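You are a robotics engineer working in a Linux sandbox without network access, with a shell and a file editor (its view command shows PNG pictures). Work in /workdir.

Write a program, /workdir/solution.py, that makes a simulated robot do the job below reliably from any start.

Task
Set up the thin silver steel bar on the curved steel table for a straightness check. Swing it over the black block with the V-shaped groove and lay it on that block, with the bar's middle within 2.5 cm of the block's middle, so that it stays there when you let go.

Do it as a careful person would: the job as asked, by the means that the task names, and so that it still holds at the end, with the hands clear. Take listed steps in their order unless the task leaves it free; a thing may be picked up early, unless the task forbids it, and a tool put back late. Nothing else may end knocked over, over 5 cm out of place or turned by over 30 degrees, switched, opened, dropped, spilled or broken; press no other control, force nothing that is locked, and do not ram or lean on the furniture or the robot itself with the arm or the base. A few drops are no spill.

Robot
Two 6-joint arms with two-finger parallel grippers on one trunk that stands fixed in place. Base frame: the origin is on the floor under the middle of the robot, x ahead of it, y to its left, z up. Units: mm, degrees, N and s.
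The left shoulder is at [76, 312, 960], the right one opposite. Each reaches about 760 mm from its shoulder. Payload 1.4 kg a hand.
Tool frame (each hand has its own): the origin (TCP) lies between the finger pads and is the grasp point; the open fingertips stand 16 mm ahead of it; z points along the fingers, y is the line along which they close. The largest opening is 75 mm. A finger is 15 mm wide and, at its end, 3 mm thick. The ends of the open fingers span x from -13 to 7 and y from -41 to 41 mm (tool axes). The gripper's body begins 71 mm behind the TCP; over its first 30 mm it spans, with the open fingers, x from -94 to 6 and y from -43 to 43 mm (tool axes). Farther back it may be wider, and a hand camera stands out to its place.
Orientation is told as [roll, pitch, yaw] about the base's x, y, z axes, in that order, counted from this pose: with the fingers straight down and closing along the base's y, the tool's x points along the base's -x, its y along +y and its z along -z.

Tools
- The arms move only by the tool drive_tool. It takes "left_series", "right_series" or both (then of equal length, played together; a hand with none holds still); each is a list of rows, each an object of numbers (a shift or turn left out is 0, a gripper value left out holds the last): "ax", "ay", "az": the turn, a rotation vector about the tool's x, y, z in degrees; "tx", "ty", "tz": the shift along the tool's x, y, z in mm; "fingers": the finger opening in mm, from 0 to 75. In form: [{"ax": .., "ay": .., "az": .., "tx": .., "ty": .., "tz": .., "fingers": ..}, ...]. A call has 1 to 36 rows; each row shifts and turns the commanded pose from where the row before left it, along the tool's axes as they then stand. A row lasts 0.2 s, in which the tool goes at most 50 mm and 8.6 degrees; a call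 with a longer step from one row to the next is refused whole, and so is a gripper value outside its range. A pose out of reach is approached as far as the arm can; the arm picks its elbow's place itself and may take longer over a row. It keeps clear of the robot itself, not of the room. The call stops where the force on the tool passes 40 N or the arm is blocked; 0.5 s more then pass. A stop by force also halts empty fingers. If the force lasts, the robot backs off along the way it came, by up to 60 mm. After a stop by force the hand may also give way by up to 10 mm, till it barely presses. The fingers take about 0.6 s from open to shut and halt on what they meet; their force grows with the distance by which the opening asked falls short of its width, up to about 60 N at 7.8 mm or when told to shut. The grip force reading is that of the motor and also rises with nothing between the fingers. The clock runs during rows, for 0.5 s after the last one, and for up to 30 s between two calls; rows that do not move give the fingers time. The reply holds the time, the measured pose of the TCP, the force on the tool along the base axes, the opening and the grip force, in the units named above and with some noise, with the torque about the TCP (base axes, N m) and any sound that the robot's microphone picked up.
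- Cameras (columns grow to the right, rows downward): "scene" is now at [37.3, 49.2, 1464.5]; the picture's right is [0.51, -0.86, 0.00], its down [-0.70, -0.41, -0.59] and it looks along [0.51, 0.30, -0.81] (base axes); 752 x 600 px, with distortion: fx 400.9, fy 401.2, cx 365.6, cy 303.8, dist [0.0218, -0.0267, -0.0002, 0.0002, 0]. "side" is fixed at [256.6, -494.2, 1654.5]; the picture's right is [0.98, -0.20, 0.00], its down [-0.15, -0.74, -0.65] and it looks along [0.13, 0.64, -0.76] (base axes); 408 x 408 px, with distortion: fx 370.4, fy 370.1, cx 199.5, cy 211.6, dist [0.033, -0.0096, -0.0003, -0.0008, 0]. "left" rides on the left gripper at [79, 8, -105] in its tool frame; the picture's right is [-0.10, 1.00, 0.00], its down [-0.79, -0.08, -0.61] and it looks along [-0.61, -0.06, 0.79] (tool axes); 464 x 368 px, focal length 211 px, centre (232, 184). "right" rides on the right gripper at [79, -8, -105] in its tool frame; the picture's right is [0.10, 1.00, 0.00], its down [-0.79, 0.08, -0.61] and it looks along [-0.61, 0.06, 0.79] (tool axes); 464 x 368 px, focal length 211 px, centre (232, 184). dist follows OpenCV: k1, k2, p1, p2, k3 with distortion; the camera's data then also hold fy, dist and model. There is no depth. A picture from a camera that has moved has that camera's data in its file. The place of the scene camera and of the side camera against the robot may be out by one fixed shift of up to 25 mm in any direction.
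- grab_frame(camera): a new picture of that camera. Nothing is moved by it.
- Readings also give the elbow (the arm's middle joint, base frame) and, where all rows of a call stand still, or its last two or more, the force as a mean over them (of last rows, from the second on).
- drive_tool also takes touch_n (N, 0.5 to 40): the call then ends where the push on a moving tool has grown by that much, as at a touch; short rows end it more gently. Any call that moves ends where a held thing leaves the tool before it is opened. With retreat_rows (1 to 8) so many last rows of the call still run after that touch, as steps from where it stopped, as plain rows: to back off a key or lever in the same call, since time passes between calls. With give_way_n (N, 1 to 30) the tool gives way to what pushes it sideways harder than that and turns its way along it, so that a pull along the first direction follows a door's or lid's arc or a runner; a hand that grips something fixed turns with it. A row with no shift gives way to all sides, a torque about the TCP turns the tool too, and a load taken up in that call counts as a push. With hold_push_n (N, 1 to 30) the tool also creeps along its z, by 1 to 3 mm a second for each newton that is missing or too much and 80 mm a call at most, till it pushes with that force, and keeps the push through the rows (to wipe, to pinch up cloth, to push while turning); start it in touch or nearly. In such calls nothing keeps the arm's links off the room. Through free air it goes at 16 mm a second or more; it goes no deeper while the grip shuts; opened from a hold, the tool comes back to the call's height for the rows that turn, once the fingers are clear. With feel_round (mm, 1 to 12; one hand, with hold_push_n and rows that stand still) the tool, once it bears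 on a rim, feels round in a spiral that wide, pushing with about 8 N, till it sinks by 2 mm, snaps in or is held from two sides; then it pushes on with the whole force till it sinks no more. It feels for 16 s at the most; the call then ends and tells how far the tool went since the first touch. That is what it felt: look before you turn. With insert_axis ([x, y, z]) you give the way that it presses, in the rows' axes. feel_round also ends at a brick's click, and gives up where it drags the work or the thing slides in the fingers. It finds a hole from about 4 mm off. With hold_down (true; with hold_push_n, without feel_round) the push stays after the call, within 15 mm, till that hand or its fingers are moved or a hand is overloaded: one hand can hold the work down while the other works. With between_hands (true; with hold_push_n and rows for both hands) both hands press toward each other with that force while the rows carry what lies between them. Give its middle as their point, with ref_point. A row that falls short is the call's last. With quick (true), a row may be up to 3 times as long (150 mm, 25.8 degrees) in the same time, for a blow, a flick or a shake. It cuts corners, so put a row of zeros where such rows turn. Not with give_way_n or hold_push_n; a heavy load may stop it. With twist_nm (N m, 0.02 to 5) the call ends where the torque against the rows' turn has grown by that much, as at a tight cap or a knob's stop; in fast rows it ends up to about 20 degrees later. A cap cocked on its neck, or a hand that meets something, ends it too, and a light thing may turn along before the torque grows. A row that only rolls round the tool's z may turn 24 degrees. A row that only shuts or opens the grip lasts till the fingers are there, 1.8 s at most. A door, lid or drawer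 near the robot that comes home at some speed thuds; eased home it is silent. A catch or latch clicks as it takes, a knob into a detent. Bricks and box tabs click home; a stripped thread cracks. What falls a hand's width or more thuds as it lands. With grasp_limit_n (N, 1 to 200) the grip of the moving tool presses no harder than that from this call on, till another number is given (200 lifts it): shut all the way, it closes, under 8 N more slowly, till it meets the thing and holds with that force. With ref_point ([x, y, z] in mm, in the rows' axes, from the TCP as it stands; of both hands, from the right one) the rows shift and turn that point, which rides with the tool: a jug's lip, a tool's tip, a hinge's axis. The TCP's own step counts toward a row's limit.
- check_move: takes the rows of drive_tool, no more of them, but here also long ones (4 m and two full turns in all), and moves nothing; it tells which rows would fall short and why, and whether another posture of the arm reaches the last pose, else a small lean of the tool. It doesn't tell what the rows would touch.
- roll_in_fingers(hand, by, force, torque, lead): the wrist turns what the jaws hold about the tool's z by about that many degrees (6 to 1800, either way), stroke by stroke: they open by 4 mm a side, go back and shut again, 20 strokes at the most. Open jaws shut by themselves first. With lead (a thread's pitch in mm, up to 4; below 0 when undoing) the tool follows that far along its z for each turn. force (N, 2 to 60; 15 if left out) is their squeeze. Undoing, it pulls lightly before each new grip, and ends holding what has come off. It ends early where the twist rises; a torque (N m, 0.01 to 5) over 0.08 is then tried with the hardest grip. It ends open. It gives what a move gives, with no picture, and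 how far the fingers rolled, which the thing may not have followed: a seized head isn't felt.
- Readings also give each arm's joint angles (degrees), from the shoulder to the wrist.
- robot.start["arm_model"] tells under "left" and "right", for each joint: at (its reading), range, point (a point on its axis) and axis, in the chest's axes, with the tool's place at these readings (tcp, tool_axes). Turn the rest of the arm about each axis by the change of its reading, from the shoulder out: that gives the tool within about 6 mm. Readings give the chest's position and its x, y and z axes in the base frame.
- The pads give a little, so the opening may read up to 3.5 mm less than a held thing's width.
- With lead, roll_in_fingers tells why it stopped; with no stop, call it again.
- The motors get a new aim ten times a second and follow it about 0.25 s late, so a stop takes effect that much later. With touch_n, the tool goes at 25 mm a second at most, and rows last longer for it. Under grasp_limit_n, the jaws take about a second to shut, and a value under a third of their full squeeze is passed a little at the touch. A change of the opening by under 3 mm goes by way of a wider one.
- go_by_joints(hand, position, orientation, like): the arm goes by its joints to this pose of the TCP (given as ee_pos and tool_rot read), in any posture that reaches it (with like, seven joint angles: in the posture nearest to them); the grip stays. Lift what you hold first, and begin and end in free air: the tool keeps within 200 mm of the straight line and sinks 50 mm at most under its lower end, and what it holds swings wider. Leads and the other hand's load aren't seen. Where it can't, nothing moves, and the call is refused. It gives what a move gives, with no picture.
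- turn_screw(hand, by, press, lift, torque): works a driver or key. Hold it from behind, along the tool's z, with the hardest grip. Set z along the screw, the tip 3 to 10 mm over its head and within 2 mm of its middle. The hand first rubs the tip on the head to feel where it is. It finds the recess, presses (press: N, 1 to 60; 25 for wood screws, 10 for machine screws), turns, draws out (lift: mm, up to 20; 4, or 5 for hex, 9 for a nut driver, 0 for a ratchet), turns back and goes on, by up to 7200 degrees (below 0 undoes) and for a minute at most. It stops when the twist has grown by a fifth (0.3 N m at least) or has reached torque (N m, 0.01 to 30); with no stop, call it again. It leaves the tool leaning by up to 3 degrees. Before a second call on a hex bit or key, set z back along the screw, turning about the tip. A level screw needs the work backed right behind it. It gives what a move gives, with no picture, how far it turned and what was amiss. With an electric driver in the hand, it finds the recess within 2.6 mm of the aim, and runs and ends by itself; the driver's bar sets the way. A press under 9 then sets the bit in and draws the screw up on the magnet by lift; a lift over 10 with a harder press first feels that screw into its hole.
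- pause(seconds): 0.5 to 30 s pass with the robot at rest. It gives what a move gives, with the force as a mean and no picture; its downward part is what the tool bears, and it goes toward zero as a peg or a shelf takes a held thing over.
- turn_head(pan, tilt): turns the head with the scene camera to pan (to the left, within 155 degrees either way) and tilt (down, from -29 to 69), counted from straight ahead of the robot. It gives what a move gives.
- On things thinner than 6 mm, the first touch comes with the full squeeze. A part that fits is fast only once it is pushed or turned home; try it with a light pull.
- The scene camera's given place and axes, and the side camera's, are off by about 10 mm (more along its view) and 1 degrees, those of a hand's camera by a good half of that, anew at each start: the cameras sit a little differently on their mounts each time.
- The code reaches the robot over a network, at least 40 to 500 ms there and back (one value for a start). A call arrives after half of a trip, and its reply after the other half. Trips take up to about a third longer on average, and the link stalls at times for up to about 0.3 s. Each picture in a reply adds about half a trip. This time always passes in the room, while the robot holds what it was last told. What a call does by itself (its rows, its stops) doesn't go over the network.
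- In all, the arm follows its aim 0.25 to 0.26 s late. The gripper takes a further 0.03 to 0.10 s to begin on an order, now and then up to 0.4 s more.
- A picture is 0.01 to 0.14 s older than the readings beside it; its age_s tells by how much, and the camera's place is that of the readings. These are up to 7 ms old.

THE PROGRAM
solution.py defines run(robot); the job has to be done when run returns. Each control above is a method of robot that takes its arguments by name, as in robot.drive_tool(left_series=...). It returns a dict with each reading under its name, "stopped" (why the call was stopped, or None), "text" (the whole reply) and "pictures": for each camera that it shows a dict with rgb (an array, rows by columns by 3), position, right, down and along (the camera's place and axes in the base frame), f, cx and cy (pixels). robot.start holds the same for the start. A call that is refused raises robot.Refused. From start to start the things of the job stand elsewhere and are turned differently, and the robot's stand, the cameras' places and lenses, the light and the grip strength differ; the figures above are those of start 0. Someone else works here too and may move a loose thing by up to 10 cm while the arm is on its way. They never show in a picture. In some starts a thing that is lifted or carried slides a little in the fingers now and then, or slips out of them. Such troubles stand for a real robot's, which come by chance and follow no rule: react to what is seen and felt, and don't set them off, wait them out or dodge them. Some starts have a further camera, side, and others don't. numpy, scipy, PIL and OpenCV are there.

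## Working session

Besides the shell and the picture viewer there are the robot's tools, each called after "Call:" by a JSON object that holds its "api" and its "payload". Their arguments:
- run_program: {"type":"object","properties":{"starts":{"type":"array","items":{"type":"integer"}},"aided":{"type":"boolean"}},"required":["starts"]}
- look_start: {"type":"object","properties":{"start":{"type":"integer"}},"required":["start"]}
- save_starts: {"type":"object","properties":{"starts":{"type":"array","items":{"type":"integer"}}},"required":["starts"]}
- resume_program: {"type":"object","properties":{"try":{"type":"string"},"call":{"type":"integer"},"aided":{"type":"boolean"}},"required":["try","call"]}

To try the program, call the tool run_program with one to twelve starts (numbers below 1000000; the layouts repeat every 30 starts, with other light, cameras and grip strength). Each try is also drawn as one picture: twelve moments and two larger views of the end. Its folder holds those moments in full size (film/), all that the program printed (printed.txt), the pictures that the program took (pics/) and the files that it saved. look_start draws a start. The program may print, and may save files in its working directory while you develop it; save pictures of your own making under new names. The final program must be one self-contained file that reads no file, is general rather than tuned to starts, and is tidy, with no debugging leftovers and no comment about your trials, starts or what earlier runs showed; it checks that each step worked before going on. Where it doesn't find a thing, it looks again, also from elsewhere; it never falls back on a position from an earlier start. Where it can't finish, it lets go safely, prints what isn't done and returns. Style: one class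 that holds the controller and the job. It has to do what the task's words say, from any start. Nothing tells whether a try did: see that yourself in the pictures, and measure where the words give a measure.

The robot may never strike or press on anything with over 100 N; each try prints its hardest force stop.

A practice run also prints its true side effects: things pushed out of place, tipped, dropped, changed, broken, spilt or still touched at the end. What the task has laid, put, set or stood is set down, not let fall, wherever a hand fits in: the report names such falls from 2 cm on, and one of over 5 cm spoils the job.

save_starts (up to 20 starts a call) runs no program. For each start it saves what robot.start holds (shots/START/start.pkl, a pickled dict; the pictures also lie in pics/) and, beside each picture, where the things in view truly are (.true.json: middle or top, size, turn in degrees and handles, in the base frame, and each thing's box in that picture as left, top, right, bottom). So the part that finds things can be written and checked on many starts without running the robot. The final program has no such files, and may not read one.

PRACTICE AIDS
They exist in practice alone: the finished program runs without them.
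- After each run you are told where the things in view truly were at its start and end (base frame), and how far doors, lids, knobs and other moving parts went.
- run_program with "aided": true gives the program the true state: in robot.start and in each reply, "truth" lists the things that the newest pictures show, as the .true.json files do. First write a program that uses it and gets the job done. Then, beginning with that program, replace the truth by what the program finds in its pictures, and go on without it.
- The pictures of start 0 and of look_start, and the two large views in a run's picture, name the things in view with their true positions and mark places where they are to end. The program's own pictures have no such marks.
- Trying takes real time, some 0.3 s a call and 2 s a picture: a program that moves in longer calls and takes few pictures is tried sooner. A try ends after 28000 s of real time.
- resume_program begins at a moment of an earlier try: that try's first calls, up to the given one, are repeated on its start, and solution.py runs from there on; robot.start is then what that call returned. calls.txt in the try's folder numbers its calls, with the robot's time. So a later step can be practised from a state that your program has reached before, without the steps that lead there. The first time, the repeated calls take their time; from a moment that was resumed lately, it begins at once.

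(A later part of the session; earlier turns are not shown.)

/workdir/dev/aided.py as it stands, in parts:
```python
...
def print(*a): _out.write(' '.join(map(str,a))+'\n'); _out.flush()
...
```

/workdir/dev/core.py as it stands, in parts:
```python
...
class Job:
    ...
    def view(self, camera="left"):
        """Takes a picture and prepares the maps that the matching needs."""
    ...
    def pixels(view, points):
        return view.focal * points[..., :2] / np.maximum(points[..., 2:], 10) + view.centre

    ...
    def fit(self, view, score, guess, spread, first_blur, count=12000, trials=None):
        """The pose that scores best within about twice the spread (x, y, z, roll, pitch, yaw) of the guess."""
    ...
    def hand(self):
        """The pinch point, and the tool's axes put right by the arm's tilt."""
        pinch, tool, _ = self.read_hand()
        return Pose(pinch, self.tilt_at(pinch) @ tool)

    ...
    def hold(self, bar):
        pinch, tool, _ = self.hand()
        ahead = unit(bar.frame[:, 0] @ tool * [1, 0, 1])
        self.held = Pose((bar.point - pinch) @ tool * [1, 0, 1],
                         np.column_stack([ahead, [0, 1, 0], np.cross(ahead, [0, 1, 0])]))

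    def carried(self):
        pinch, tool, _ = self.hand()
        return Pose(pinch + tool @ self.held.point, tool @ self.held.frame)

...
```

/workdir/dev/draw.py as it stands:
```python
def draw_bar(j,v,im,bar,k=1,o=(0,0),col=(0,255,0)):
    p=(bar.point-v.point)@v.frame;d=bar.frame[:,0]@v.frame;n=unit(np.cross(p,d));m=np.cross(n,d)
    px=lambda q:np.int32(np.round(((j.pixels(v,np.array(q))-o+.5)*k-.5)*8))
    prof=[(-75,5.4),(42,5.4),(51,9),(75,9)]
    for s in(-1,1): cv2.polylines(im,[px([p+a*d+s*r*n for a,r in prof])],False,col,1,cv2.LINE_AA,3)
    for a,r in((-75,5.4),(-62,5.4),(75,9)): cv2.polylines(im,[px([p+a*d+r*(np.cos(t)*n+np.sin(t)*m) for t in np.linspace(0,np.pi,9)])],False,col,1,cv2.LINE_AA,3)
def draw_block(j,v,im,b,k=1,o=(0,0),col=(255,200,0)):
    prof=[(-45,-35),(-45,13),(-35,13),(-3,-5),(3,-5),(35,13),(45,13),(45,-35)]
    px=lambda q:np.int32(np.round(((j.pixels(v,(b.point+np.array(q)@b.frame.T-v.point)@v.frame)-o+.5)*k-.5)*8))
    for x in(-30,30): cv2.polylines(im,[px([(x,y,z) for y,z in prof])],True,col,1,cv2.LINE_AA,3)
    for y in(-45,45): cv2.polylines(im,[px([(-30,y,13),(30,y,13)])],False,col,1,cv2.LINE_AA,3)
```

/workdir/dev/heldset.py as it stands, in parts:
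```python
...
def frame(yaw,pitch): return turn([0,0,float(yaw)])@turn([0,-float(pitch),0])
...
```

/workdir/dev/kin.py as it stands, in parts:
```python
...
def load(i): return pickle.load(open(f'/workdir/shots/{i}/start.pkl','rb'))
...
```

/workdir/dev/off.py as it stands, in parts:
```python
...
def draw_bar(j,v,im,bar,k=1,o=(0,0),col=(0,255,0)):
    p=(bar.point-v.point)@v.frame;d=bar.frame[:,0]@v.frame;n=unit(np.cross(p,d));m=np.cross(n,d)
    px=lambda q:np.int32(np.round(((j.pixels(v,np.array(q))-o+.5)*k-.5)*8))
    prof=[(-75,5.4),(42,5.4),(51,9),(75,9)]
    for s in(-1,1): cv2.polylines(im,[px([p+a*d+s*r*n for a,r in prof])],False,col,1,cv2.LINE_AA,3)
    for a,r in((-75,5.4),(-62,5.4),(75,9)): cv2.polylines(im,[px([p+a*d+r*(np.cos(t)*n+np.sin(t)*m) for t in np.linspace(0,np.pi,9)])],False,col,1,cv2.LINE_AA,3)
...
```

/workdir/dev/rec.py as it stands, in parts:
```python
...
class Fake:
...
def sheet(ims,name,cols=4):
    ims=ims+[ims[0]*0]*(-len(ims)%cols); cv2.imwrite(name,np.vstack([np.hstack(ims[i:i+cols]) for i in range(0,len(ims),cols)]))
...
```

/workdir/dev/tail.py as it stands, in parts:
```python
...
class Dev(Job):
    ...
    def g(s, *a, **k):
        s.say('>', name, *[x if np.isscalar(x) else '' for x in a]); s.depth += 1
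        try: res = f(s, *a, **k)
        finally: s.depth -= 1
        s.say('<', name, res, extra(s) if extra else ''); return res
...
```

```bash
cd /workdir; python3 dev/lays.py 012; python3 dev/summ.py 012 | cut -c1-250; grep -v "fit finger" runs/012_start91/trace.txt | cut -c1-200 | sed -n 1,110p
```

```text
012_start91   lean to socket +42 roll  -7 | before along  +9 side  -1 z 989 dyaw  +0 tilt  7 | after along +978 z 7
012_start92   lean to socket +34 roll -12 | before along  -6 side  -3 z 988 dyaw  -1 tilt 38 | after along   -5 z 983
012_start93   lean to socket +27 roll  +4 | before along -12 side  +0 z 986 dyaw  +0 tilt  5 | after along  -12 z 983
012_start94   lean to socket +31 roll -12 | before along  -9 side  -3 z 985 dyaw  +0 tilt  1 | after along   -9 z 983
012_start95   lean to socket +41 roll  -9 | before along  -6 side  -1 z 988 dyaw  -1 tilt  8 | after along   -4 z 983
012_start96   lean to socket +27 roll  -5 | before along  -9 side  -1 z 987 dyaw  +0 tilt 10 | after along   -8 z 983
012_start97   lean to socket +24 roll +25 | before along -13 side  +5 z 984 dyaw  -3 tilt 145 | after along  -13 z 980
012_start98   lean to socket +27 roll +15 | before along  -7 side  +1 z 988 dyaw  -1 tilt 14 | after along   -7 z 983
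012_start99   lean to socket +20 roll  -9 | before along -10 side  -1 z 987 dyaw  -1 tilt  9 | after along  -11 z 983
012_start100  lean to socket +27 roll  +6 | before along -10 side  +1 z 988 dyaw  +1 tilt  3 | after along  -10 z 983
012_start101  lean to socket +24 roll  +0 | before along  -8 side  +1 z 987 dyaw  +0 tilt  4 | after along   -7 z 983
012_start102  lean to socket +22 roll  +2 | before along  -7 side  -0 z 988 dyaw  +1 tilt 20 | after along   -8 z 983
socket ahead 12 before mean -7.3 sd 5.5 -12.94730134242327 9.407071637158609
012_start91 off -908 z7 plan38,-19.,42 -pick plan38,-19.,42 -bar_is_laid -find_bar | ('[-4 3 9]', '[1.2 -2.4 0.0]') [-6 3 22] [-1 0 8] ('[0 -0 2]', '38')
012_start92 off -5 z983 plan34,-7.1,42 -pick plan34,-7.1,42 | ('[-4 2 5]', '[-2.2 1.0 0.0]') [-2 -1 20] [-1 -0 9] ('[3 -0 -1]', '32')
012_start93 off -12 z983 plan30,-11.,42 | ('[-8 4 12]', '[0.5 -0.0 0.0]') [-6 -1 30] [-4 2 7] ('[-12 0 9]', '26')
012_start94 off -9 z983 plan30,-0.6,42 -pick plan30,-12.,42 -pick plan30,-24.,42 | ('[2 -4 -1]', '[-3.1 2.3 0.0]') [-5 -1 36] [-3 -4 4] ('[-12 0 16]', '27')
012_start95 off -4 z983 plan38,-17.,42 | ('[-2 -0 3]', '[1.9 -0.9 0.0]') [1 -0 32] [6 -1 5] ('[-5 0 8]', '36')
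012_start96 off -8 z983 plan25,-9.7,42 | ('[-7 3 -7]', '[-3.6 -1.2 0.0]') [-5 -1 32] [-1 -2 5] ('[-0 -0 8]', '23')
012_start97 off -13 z980 plan25,-3.0,42 SLIP -pick plan25,-3.0,42 SLIP -pick plan25,-3.0,42 SLIP -pick plan25,-3.0,42 | ('[-0 5 -1]', '[-1.2 0.2 0.0]') [-6 3 26] [-5 5 7] ('[3 0 2]', '24')
012_start98 off -7 z983 plan25,-8.3,42 | ('[-5 -7 17]', '[3.6 0.5 0.0]') [1 2 27] [-0 3 5] ('[3 0 1]', '25')
012_start99 off -11 z983 plan25,-16.,42 | ('[-13 1 6]', '[1.6 2.1 0.0]') [-5 0 21] [-5 -1 9] ('[-5 -0 5]', '24')
012_start100 off -10 z983 plan25,0,42 SLIP -pick plan25,0,42 | ('[3 3 8]', '[3.5 3.2 0.0]') [-4 -1 21] [-2 0 4] ('[4 -0 5]', '27')
012_start101 off -7 z983 plan30,-1.1,42 | ('[2 0 -7]', '[-0.0 -4.5 0.0]') [-4 -0 30] [0 -0 5] ('[6 -0 4]', '28')
012_start102 off -8 z983 plan25,-12.,42 | ('[-10 5 6]', '[-1.7 -1.7 0.0]') [-5 -1 27] [-3 1 10] ('[1 -0 1]', '24')
> work
  > find_block
    VIEW 0 scene call 1 t None | T bar [476 171 954] -30 0 block [621 105 969] -11
      fit block (130, 240, 15, 0, 0, 50) 0.62 [618 112 998] yaw -12 pitch 0 moved [98 -88 18] 15.5s
      fit bar (140, 240, 15, 0, 0, 400) 0.69 [473 182 969] yaw -30 pitch 0 moved [-47 -18 16] 2.5s
    move [551 135 1113] err [-9 7 2] [-6 -21 0] q [18 30 41 65 90 -0] calls 1 True
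    VIEW 1 left call 3 t None | T bar [476 171 954] -30 0 block [621 105 969] -11
      fit block (15, 15, 15, 5, 5, 6) 0.52 [619 106 963] yaw -11 pitch -3 moved [3 -6 -35] 9.0s
      fit block (75, 75, 18, 4, 4, 50) 0.53 [620 106 962] yaw -11 pitch -3 moved [4 -6 -36] 14.6s
  < find_block True shift [-4 3 9] tilt [1.2 -2.4 0.0]
  > find_bar
    move [406 201 1054] err [7 -6 -4] [-1 -1 -0] q [16 14 72 74 89 0] calls 1 True
    VIEW 2 left call 5 t None | T bar [476 171 954] -30 0 block [621 105 969] -11
      fit bar (100, 100, 10, 0, 3, 400) 0.96 [479 177 941] yaw -28 pitch 2 moved [7 -5 3] 4.2s
      fit block (15, 15, 15, 5, 5, 6) 0.62 [627 111 965] yaw -14 pitch 0 moved [-1 4 -0] 6.7s
  < find_bar True 
  > plan_grasp
  < plan_grasp (array([ 1., -0.,  0.]), 38, np.float64(-19.39028518417402), 42) 
  > pick  38 -19.39028518417402 42
    > approach  38 -19.39028518417402 42
      move [425 206 1016] err [-2 0 0] [-0 1 0] q [10 0 99 47 78 -13] calls 1 True
      VIEW 3 left call 8 t None | T bar [555 232 954] -26 11 block [621 105 969] -11
        fit bar (14, 9, 8, 0, 3, 4) -0.05 [472 161 940] yaw -27 pitch -2 moved [2 -18 -1] 3.1s
        fit bar (14, 9, 8, 0, 3, 4) -0.05 [467 153 946] yaw 155 pitch 2 moved [-0 27 5] 2.2s
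    < approach False 
  < pick False 
  > find_bar
    move [412 197 1053] err [-2 1 1] [-1 -2 -0] q [15 12 72 74 88 -1] calls 1 True
    VIEW 4 left call 11 t None | T bar [555 232 954] -26 11 block [621 105 969] -11
      fit bar (100, 100, 10, 0, 3, 400) 0.62 [555 238 942] yaw -25 pitch 1 moved [76 61 4] 6.5s
      fit block (15, 15, 15, 5, 5, 6) 0.63 [626 109 965] yaw -15 pitch 1 moved [-0 -2 -0] 4.8s
    move [429 129 1053] err [1 0 1] [-10 -12 -2] q [26 17 67 75 106 68] calls 1 True
    VIEW 5 left call 13 t None | T bar [555 232 954] -26 11 block [621 105 969] -11
      fit bar (100, 100, 10, 0, 3, 400) 1.05 [558 244 945] yaw -27 pitch 2 moved [79 67 7] 1.6s
      fit block (15, 15, 15, 5, 5, 6) 0.57 [630 114 965] yaw -12 pitch -0 moved [2 6 0] 1.9s
  < find_bar True 
  > plan_grasp
  < plan_grasp (array([ 1., -0.,  0.]), 38, np.float64(-19.39028518417402), 42) 
  > pick  38 -19.39028518417402 42
    > approach  38 -19.39028518417402 42
      move [504 272 1020] err [0 -1 -3] [0 1 0] q [-1 18 78 53 73 -22] calls 1 True
      VIEW 6 left call 16 t None | T bar [555 232 954] -26 11 block [621 105 969] -11
        fit bar (14, 9, 8, 0, 3, 4) 1.01 [552 235 945] yaw -24 pitch -1 moved [-1 -11 0] 2.5s
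        fit bar (14, 9, 8, 0, 3, 4) 0.96 [551 235 948] yaw 156 pitch -1 moved [3 12 2] 1.4s
      move [512 253 987] err [0 1 3] [-0 -0 -0] q [2 17 85 44 76 -18] calls 1 True
      VIEW 7 left call 18 t None | T bar [555 232 954] -26 11 block [621 105 969] -11
        fit bar (14, 9, 8, 0, 3, 4) 0.92 [556 232 942] yaw -24 pitch -1 moved [5 -2 -3] 2.0s
        fit bar (14, 9, 8, 0, 3, 4) 0.89 [553 231 945] yaw 157 pitch -2 moved [-2 3 -0] 3.4s
      move [528 245 966] err [-1 -0 6] [-0 -1 -0] q [3 20 86 39 76 -16] calls 1 True
      VIEW 8 left call 20 t None | T bar [555 232 954] -26 11 block [621 105 969] -11
        fit bar (14, 9, 8, 0, 3, 4) 0.95 [559 230 943] yaw -25 pitch 2 moved [3 -1 1] 1.2s
        fit bar (14, 9, 8, 0, 3, 4) 0.89 [557 229 943] yaw 157 pitch -3 moved [-2 2 0] 1.5s
      move [541 238 965] err [-2 0 -5] [-0 1 0] q [4 25 81 41 76 -16] calls 1 True
    < approach True 
    > straddle 
      > press 903.4234360266819
      < press True [541 238 947][2 1 5]
    < straddle True 
    VIEW 9 left call 25 t None | T bar [556 233 954] -25 9 block [621 105 969] -11
      fit bar (9, 1.2, 2, 0, 3.5, 0.7) 0.67 [554 233 945] yaw -24 pitch -0 moved [-6 -0 -2] 2.3s
    move [543 239 1025] err [-5 -0 -14] [0 2 -0] q [4 26 67 55 77 -16] calls 1 True
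  < pick True held [-9 -0 9] pitch 39 gap 9.8
  > lay
    > seat_bar
      move [585 123 1027] err [-0 1 5] [-5 -2 -1] q [17 43 38 60 88 7] calls 1 True
      > follow_block
        VIEW 10 left call 28 t None | T bar [597 119 1039] -13 4 block [621 105 969] -11
          fit bar (9, 1.2, 2, 0, 3.5, 0.7) 0.71 [589 123 1031] yaw -13 pitch 0 moved [-8 0 1] 1.7s
          fit block (15, 15, 15, 5, 5, 6) 0.61 [629 105 968] yaw -12 pitch -0 moved [1 -9 3] 2.3s
      < follow_block True held [-3 0 3] pitch 41 gap 10.0 err [-35 9 62]
      move [614 108 997] err [-2 2 -2] [-6 -1 -0] q [18 47 40 52 89 9] calls 1 True
      > follow_block
        VIEW 11 left call 30 t None | T bar [624 107 1003] -11 5 block [621 105 969] -11
          fit bar (9, 1.2, 2, 0, 3.5, 0.7) 0.66 [616 110 993] yaw -11 pitch 5 moved [-0 1 -2] 1.1s
          fit block (15, 15, 15, 5, 5, 6) 0.62 [629 104 971] yaw -10 pitch -0 moved [-0 -1 2] 1.0s
      < follow_block True held [-1 0 4] pitch 38 gap 10.0 err [-6 3 22]
      > press 945.0382393939291
      < press True [618 106 980][4 -1 3]
      > follow_block
        VIEW 12 left call 33 t None | T bar [630 102 989] -11 7 block [621 105 969] -11
          fit bar (9, 1.2, 2, 0, 3.5, 0.7) 0.72 [619 106 978] yaw -11 pitch 7 moved [-2 -0 1] 0.8s
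          fit block (15, 15, 15, 5, 5, 6) 0.56 [628 104 970] yaw -11 pitch 1 moved [-1 -0 -1] 1.1s
      < follow_block True held [0 -0 2] pitch 38 gap 10.0 err [-1 0 8]
    < seat_bar True 
    move [620 104 1030] err [-0 0 -0] [-3 -2 -0] q [18 45 40 49 87 11] calls 2 True
  < lay True 
  > bar_is_laid
    move [562 127 1060] err [-4 4 1] [-8 -18 0] q [18 37 41 64 87 1] calls 1 True
    VIEW 13 left call 39 t None | T bar [1520 -394 7] 179 101 block [621 105 969] -11
      fit block (15, 15, 15, 5, 5, 6) 0.63 [629 106 967] yaw -11 pitch -0 moved [0 2 -3] 1.5s
      fit bar (25, 1.5, 2, 0, 1.5, 1) -0.05 [573 116 965] yaw -12 pitch -2 moved [-57 -1 -2] 0.7s
      fit bar (25, 1.5, 2, 0, 1.5, 1) -0.00 [583 114 967] yaw 168 pitch 1 moved [46 1 0] 0.7s
    move [562 86 1057] err [-6 1 8] [-20 -18 -2] q [20 38 40 63 90 40] calls 1 True
    VIEW 14 left call 41 t None | T bar [1520 -394 7] 179 101 block [621 105 969] -11
      fit block (15, 15, 15, 5, 5, 6) 0.64 [629 107 967] yaw -9 pitch -0 moved [-0 1 -0] 1.4s
      fit bar (25, 1.5, 2, 0, 1.5, 1) 0.11 [617 107 966] yaw -10 pitch -1 moved [-12 -1 -1] 1.0s
      fit bar (25, 1.5, 2, 0, 1.5, 1) 0.07 [637 104 965] yaw 171 pitch 4 moved [-8 2 -2] 0.9s
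  < bar_is_laid False 
  > find_bar
    move [553 129 1055] err [-5 -0 -4] [-6 -15 0] q [19 38 40 66 89 1] calls 1 True
    VIEW 15 left call 43 t None | T bar [1520 -394 7] 179 101 block [621 105 969] -11
      fit bar (100, 100, 10, 0, 3, 400) 0.33 [765 221 942] yaw -92 pitch 1 moved [145 115 2] 1.8s
      fit block (15, 15, 15, 5, 5, 6) 0.61 [630 109 967] yaw -10 pitch 0 moved [0 2 0] 1.8s
      fit bar (45, 45, 12, 0, 12, 400) 0.52 [536 -46 977] yaw -97 pitch -26 moved [-94 -155 9] 1.9s
    move [567 60 1055] err [-3 3 4] [-21 -25 -3] q [24 38 42 62 100 65] calls 1 True
    VIEW 16 left call 45 t None | T bar [1520 -394 7] 179 101 block [621 105 969] -11
      fit bar (100, 100, 10, 0, 3, 400) 0.25 [667 83 942] yaw -12 pitch 2 moved [47 -23 1] 1.1s
      fit block (15, 15, 15, 5, 5, 6) 0.62 [629 110 967] yaw -11 pitch -1 moved [-1 1 -1] 1.2s
      fit bar (45, 45, 12, 0, 12, 400) 0.43 [623 73 973] yaw -8 pitch -6 moved [-6 -37 7] 1.3s
    move [606 175 1055] err [1 -2 -7] [1 -32 2] q [13 40 41 61 77 -65] calls 1 True/workdir/dev/lays.py:26: RuntimeWarning: Mean of empty slice.
  for m,n in((r[:,0]>0,'socket ahead'),(r[:,0]<0,'socket behind')): print(n,m.sum(),'before mean %.1f sd %.1f'%(r[m,1].mean(),r[m,1].std()), r[m,1].min(),r[m,1].max())
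numpy/_core/_methods.py:144: RuntimeWarning: invalid value encountered in scalar divide
  ret = ret.dtype.type(ret / rcount)
numpy/_core/_methods.py:222: RuntimeWarning: Degrees of freedom <= 0 for slice
  ret = _var(a, axis=axis, dtype=dtype, out=out, ddof=ddof,
numpy/_core/_methods.py:180: RuntimeWarning: invalid value encountered in divide
  arrmean = um.true_divide(arrmean, div, out=arrmean,
numpy/_core/_methods.py:214: RuntimeWarning: invalid value encountered in scalar divide
  ret = ret.dtype.type(ret / rcount)
Traceback (most recent call last):
  File "/workdir/dev/lays.py", line 26, in <module>
    for m,n in((r[:,0]>0,'socket ahead'),(r[:,0]<0,'socket behind')): print(n,m.sum(),'before mean %.1f sd %.1f'%(r[m,1].mean(),r[m,1].std()), r[m,1].min(),r[m,1].max())
                                                                                                                                               ~~~~~~~~~~^^
ValueError: zero-size array to reduction operation minimum which has no identity
```

View /workdir/runs/012_start91/sheet0.png

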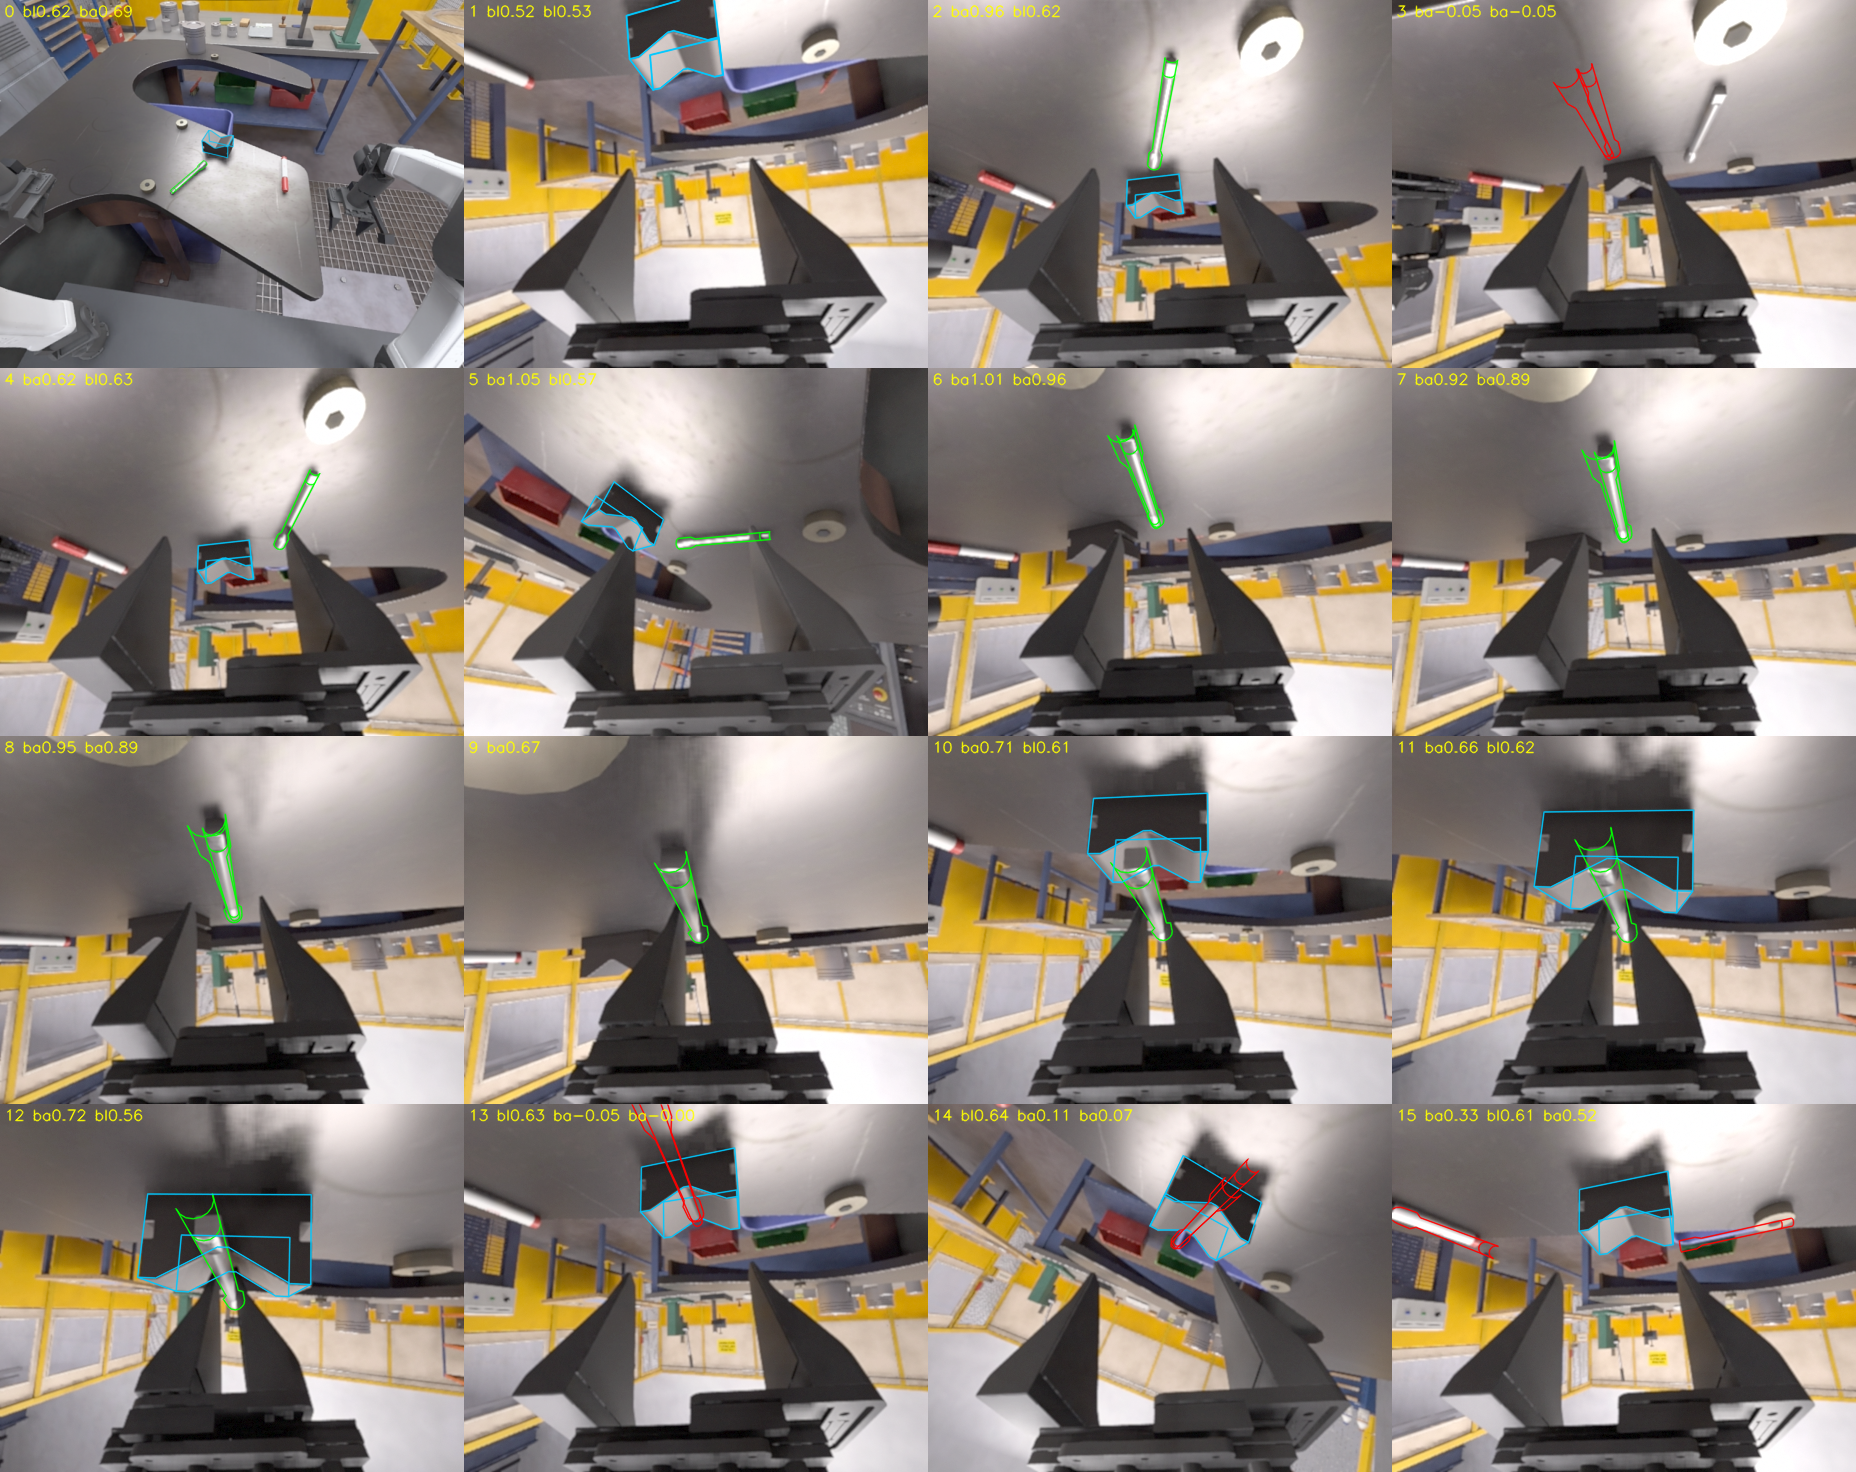

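```bash
cd /workdir; python3 dev/heldset.py /tmp/held.pkl 007 008 009 010 011 012; cat > dev/t22.py <<'E'
from rec import *
from kin import load
S=pickle.load(open('/tmp/held.pkl','rb'));j=Job(Fake(load(0)));ims=[]
for s in S:
    if s['d'] not in sys.argv[1:]: continue
    j.arm_tilt=s['tilt'];j.camera_shift=s['shift']+1e-6;j.reading=s['views'][0]['reading'];j.hold(s['prior']);h0=j.held
    for v in s['views'][:4]:
        j.reading=v['reading'];j.robot.pic=v['pic'];view=j.view();j.held=h0;g=j.carried()
        pinch,tool,_=j.hand();tips=j.pixels(view,(pinch+tool@[5,0,8]-view.point)@view.frame)
        o=[];Q={}
        for a in range(-21,13,3):
            q=Q[a]=j.fit(view,partial(j.bar_score,hidden_row=tips[1]-3),g._replace(point=g.point+a*g.frame[:,0]),(0.01,1.2,2,0,3.5,.7),2,count=3000)
            o.append('%d:%.2f(%+.0f,%+.0f)'%(a,q.score,(q.point-g.point)@g.frame[:,2],np.degrees(np.arcsin(q.frame[:,0]@g.frame[:,2]))))
        print(s['d'],v['n'],*o)
        for a in None,0,-18:
            k=5;org=np.array([180,85]);im=np.uint8(255*(v['pic']['rgb'][...,::-1]/255.)**0.7)[85:215,180:260]
            im=cv2.resize(im,None,fx=k,fy=k,interpolation=cv2.INTER_CUBIC)
            if a is not None: draw_bar(j,view,im,Q[a],k,org)
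            if v is s['views'][0] or v is s['views'][3]: ims.append(im)
sheet(ims,'/tmp/held.png',6)
E
cd dev; python3 t22.py 012_start91 011_start91
```

```text
73 343
011_start91 13 -21:0.55(-0,+3) -18:0.58(-1,+3) -15:0.58(+2,+0) -12:0.60(+1,+1) -9:0.61(+1,+1) -6:0.62(+0,+1) -3:0.60(+2,-1) 0:0.63(+1,-1) 3:0.66(+1,-0) 6:0.65(-0,+0) 9:0.64(-1,+1) 12:0.63(-2,+1)
011_start91 14 -21:0.70(+1,-3) -18:0.70(-1,-1) -15:0.70(-2,-1) -12:0.69(-1,-2) -9:0.70(-2,-1) -6:0.74(-3,-1) -3:0.76(-5,-1) 0:0.75(-5,+0) 3:0.68(-6,+2) 6:0.58(-4,-2) 9:0.57(-5,-2) 12:0.53(-2,-5)
011_start91 15 -21:0.67(-2,-1) -18:0.69(-3,-0) -15:0.68(-4,+1) -12:0.66(-1,-2) -9:0.66(-2,-1) -6:0.68(-3,-1) -3:0.68(-4,-0) 0:0.66(-6,+0) 3:0.62(-6,+1) 6:0.61(+2,-7) 9:0.61(+1,-7) 12:0.60(+0,-6)
011_start91 16 -21:0.67(-1,-1) -18:0.70(-2,-0) -15:0.68(-3,+1) -12:0.67(-1,-1) -9:0.67(-2,-2) -6:0.70(-3,-1) -3:0.71(-4,-0) 0:0.69(-5,+0) 3:0.64(-6,+1) 6:0.54(+0,-5) 9:0.55(-0,-5) 12:0.55(+1,-7)
012_start91 9 -21:0.68(+3,-4) -18:0.68(+2,-3) -15:0.68(+1,-3) -12:0.68(-0,-2) -9:0.67(-1,-2) -6:0.67(-2,-2) -3:0.66(-3,-2) 0:0.63(-3,-1) 3:0.60(-4,-0) 6:0.61(-2,-3) 9:0.62(-4,-2) 12:0.62(-5,-2)
012_start91 10 -21:0.68(-2,-1) -18:0.69(+1,-4) -15:0.71(-0,-4) -12:0.68(-1,-3) -9:0.65(-3,-2) -6:0.67(-3,-2) -3:0.67(-4,-2) 0:0.66(-5,-1) 3:0.63(-6,-1) 6:0.60(-8,+0) 9:0.58(+0,-7) 12:0.57(-0,-6)
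012_start91 11 -21:0.67(-1,-2) -18:0.66(-2,-1) -15:0.66(-3,-1) -12:0.65(-4,-0) -9:0.63(-5,+0) -6:0.61(-3,-2) -3:0.61(-4,-2) 0:0.60(-5,-1) 3:0.57(-6,-1) 6:0.57(+2,-9) 9:0.58(+2,-8) 12:0.58(+1,-8)
012_start91 12 -21:0.70(-1,-2) -18:0.72(-1,-1) -15:0.70(-2,-1) -12:0.70(-0,-3) -9:0.68(-1,-3) -6:0.71(-2,-2) -3:0.70(-3,-2) 0:0.67(-4,-1) 3:0.63(-2,+2) 6:0.60(-3,+3) 9:0.59(+0,-6) 12:0.58(-1,-6)
```

View /tmp/held.png

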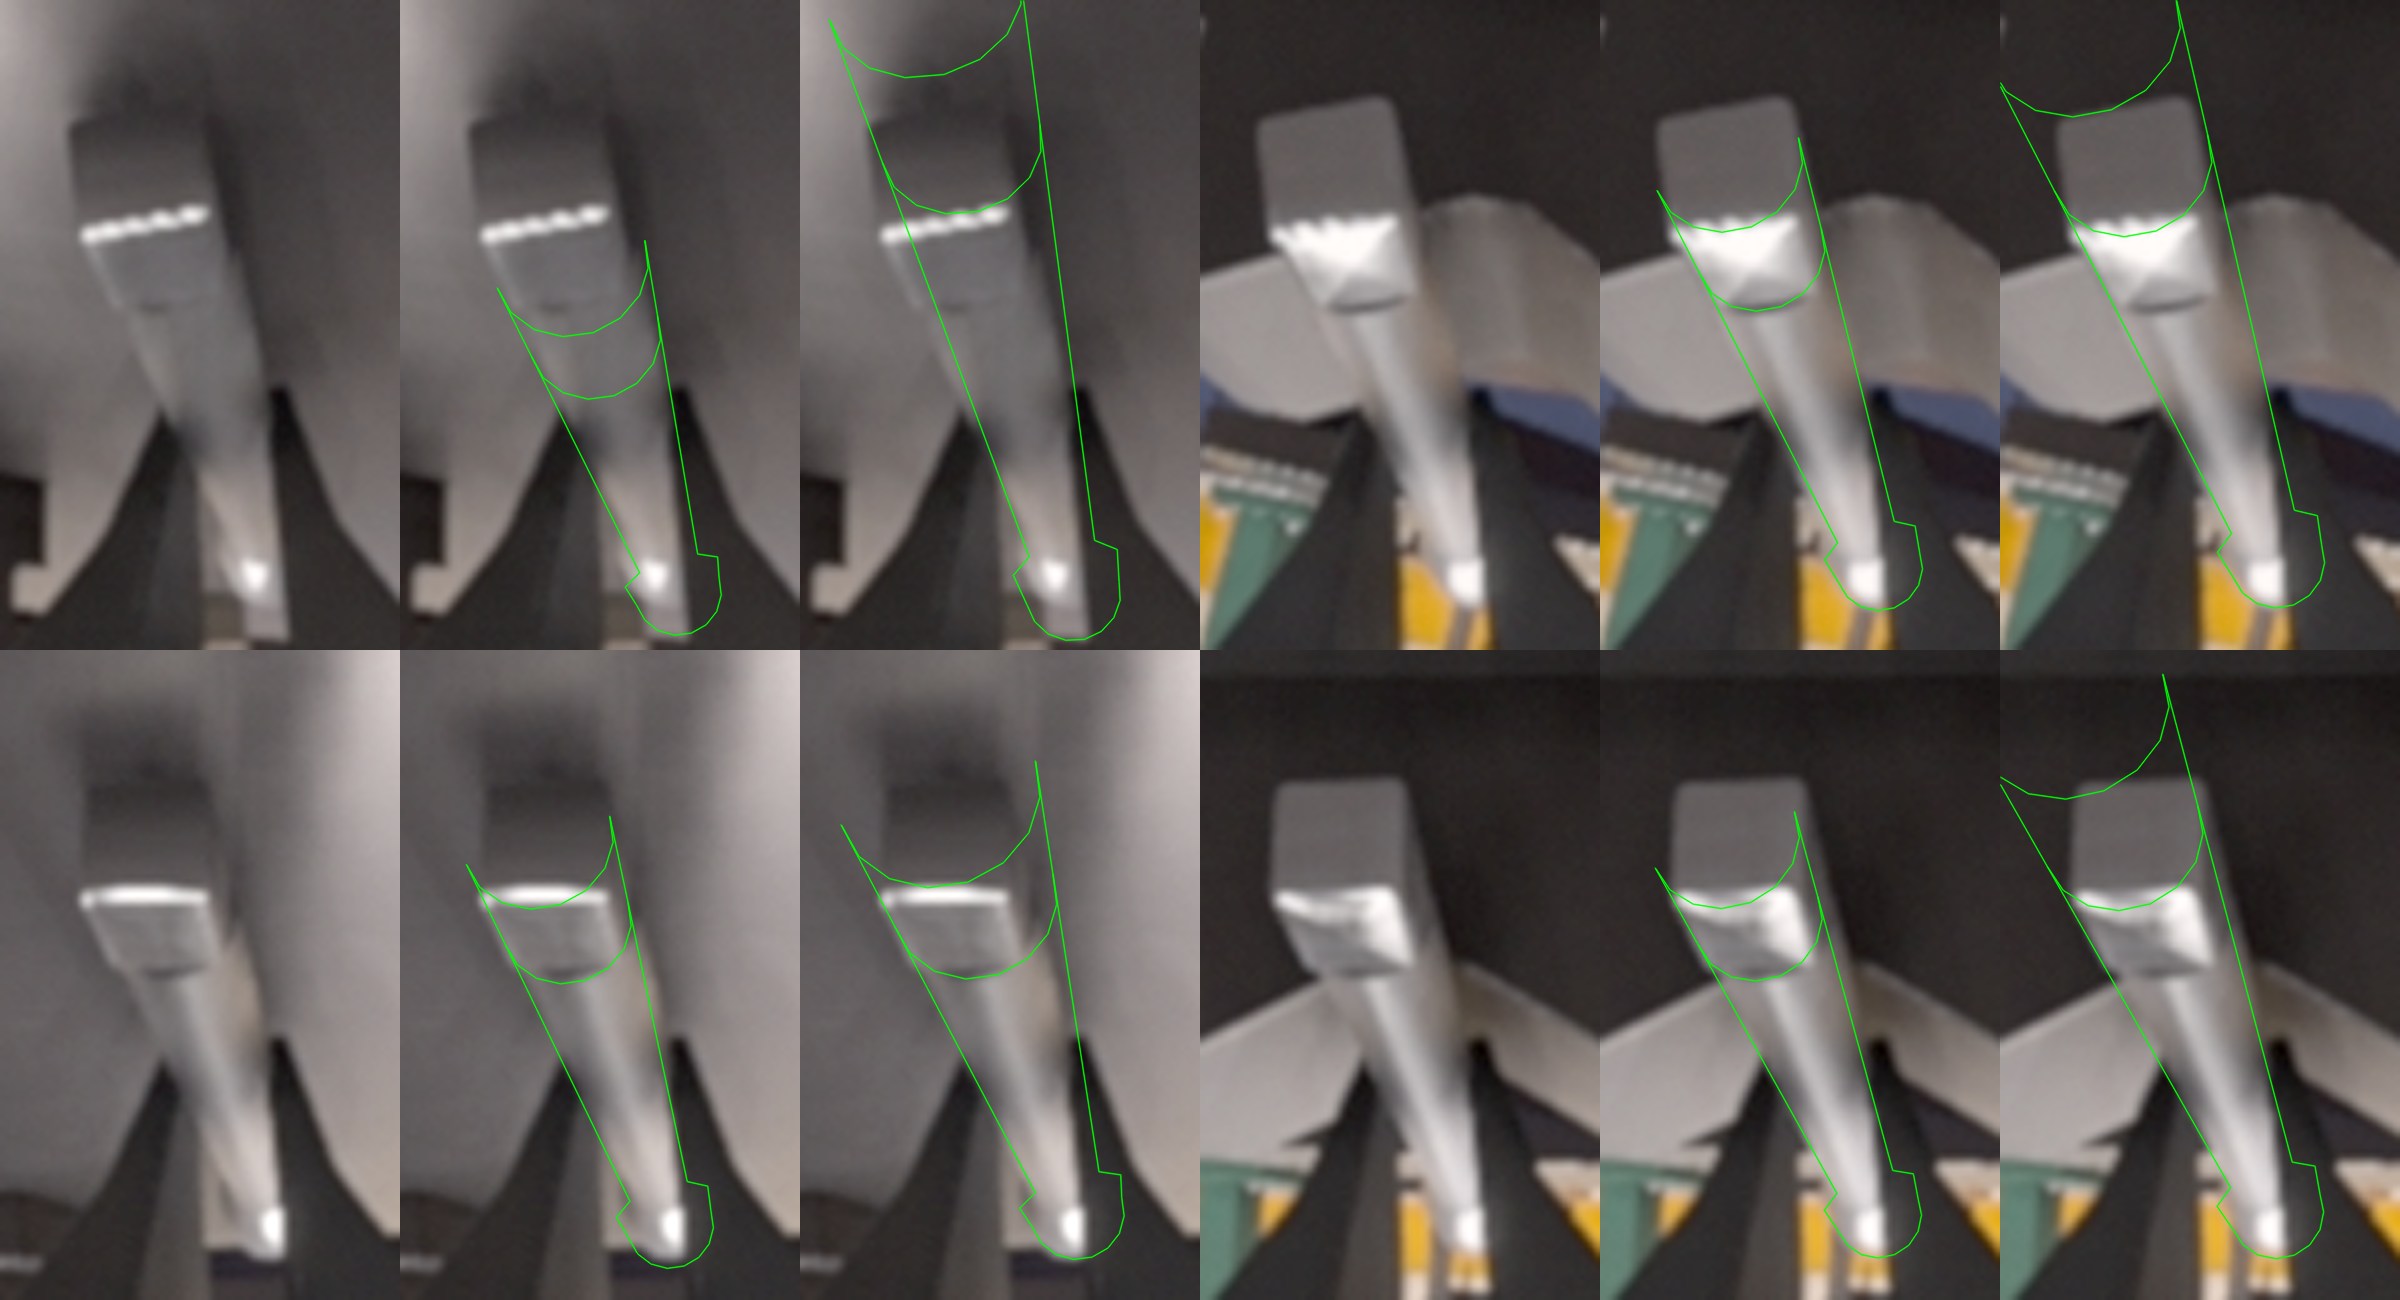

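```bash
cd /workdir/dev; cat > t23.py <<'E'
from rec import *
from kin import load
S=pickle.load(open('/tmp/held.pkl','rb'));ims=[]
for s in S:
    if s['d'][:3] not in sys.argv[1:]: continue
    V=s['views'];row=[np.uint8(255*(v['pic']['rgb'][...,::-1]/255.)**0.7)[0:240,170:260] for v in (V[0],V[1],V[-1])]
    im=np.ascontiguousarray(np.hstack(row+[np.zeros((240,6,3),np.uint8)]));im=cv2.resize(im,None,fx=1.2,fy=1.2)
    cv2.putText(im,s['d'].replace('_start','/'),(4,280),0,.5,(0,255,255),1,cv2.LINE_AA);ims.append(im)
sheet(ims,'/tmp/held.png',6)
E
python3 t23.py 007 008 012
```

```text
(no output)
```

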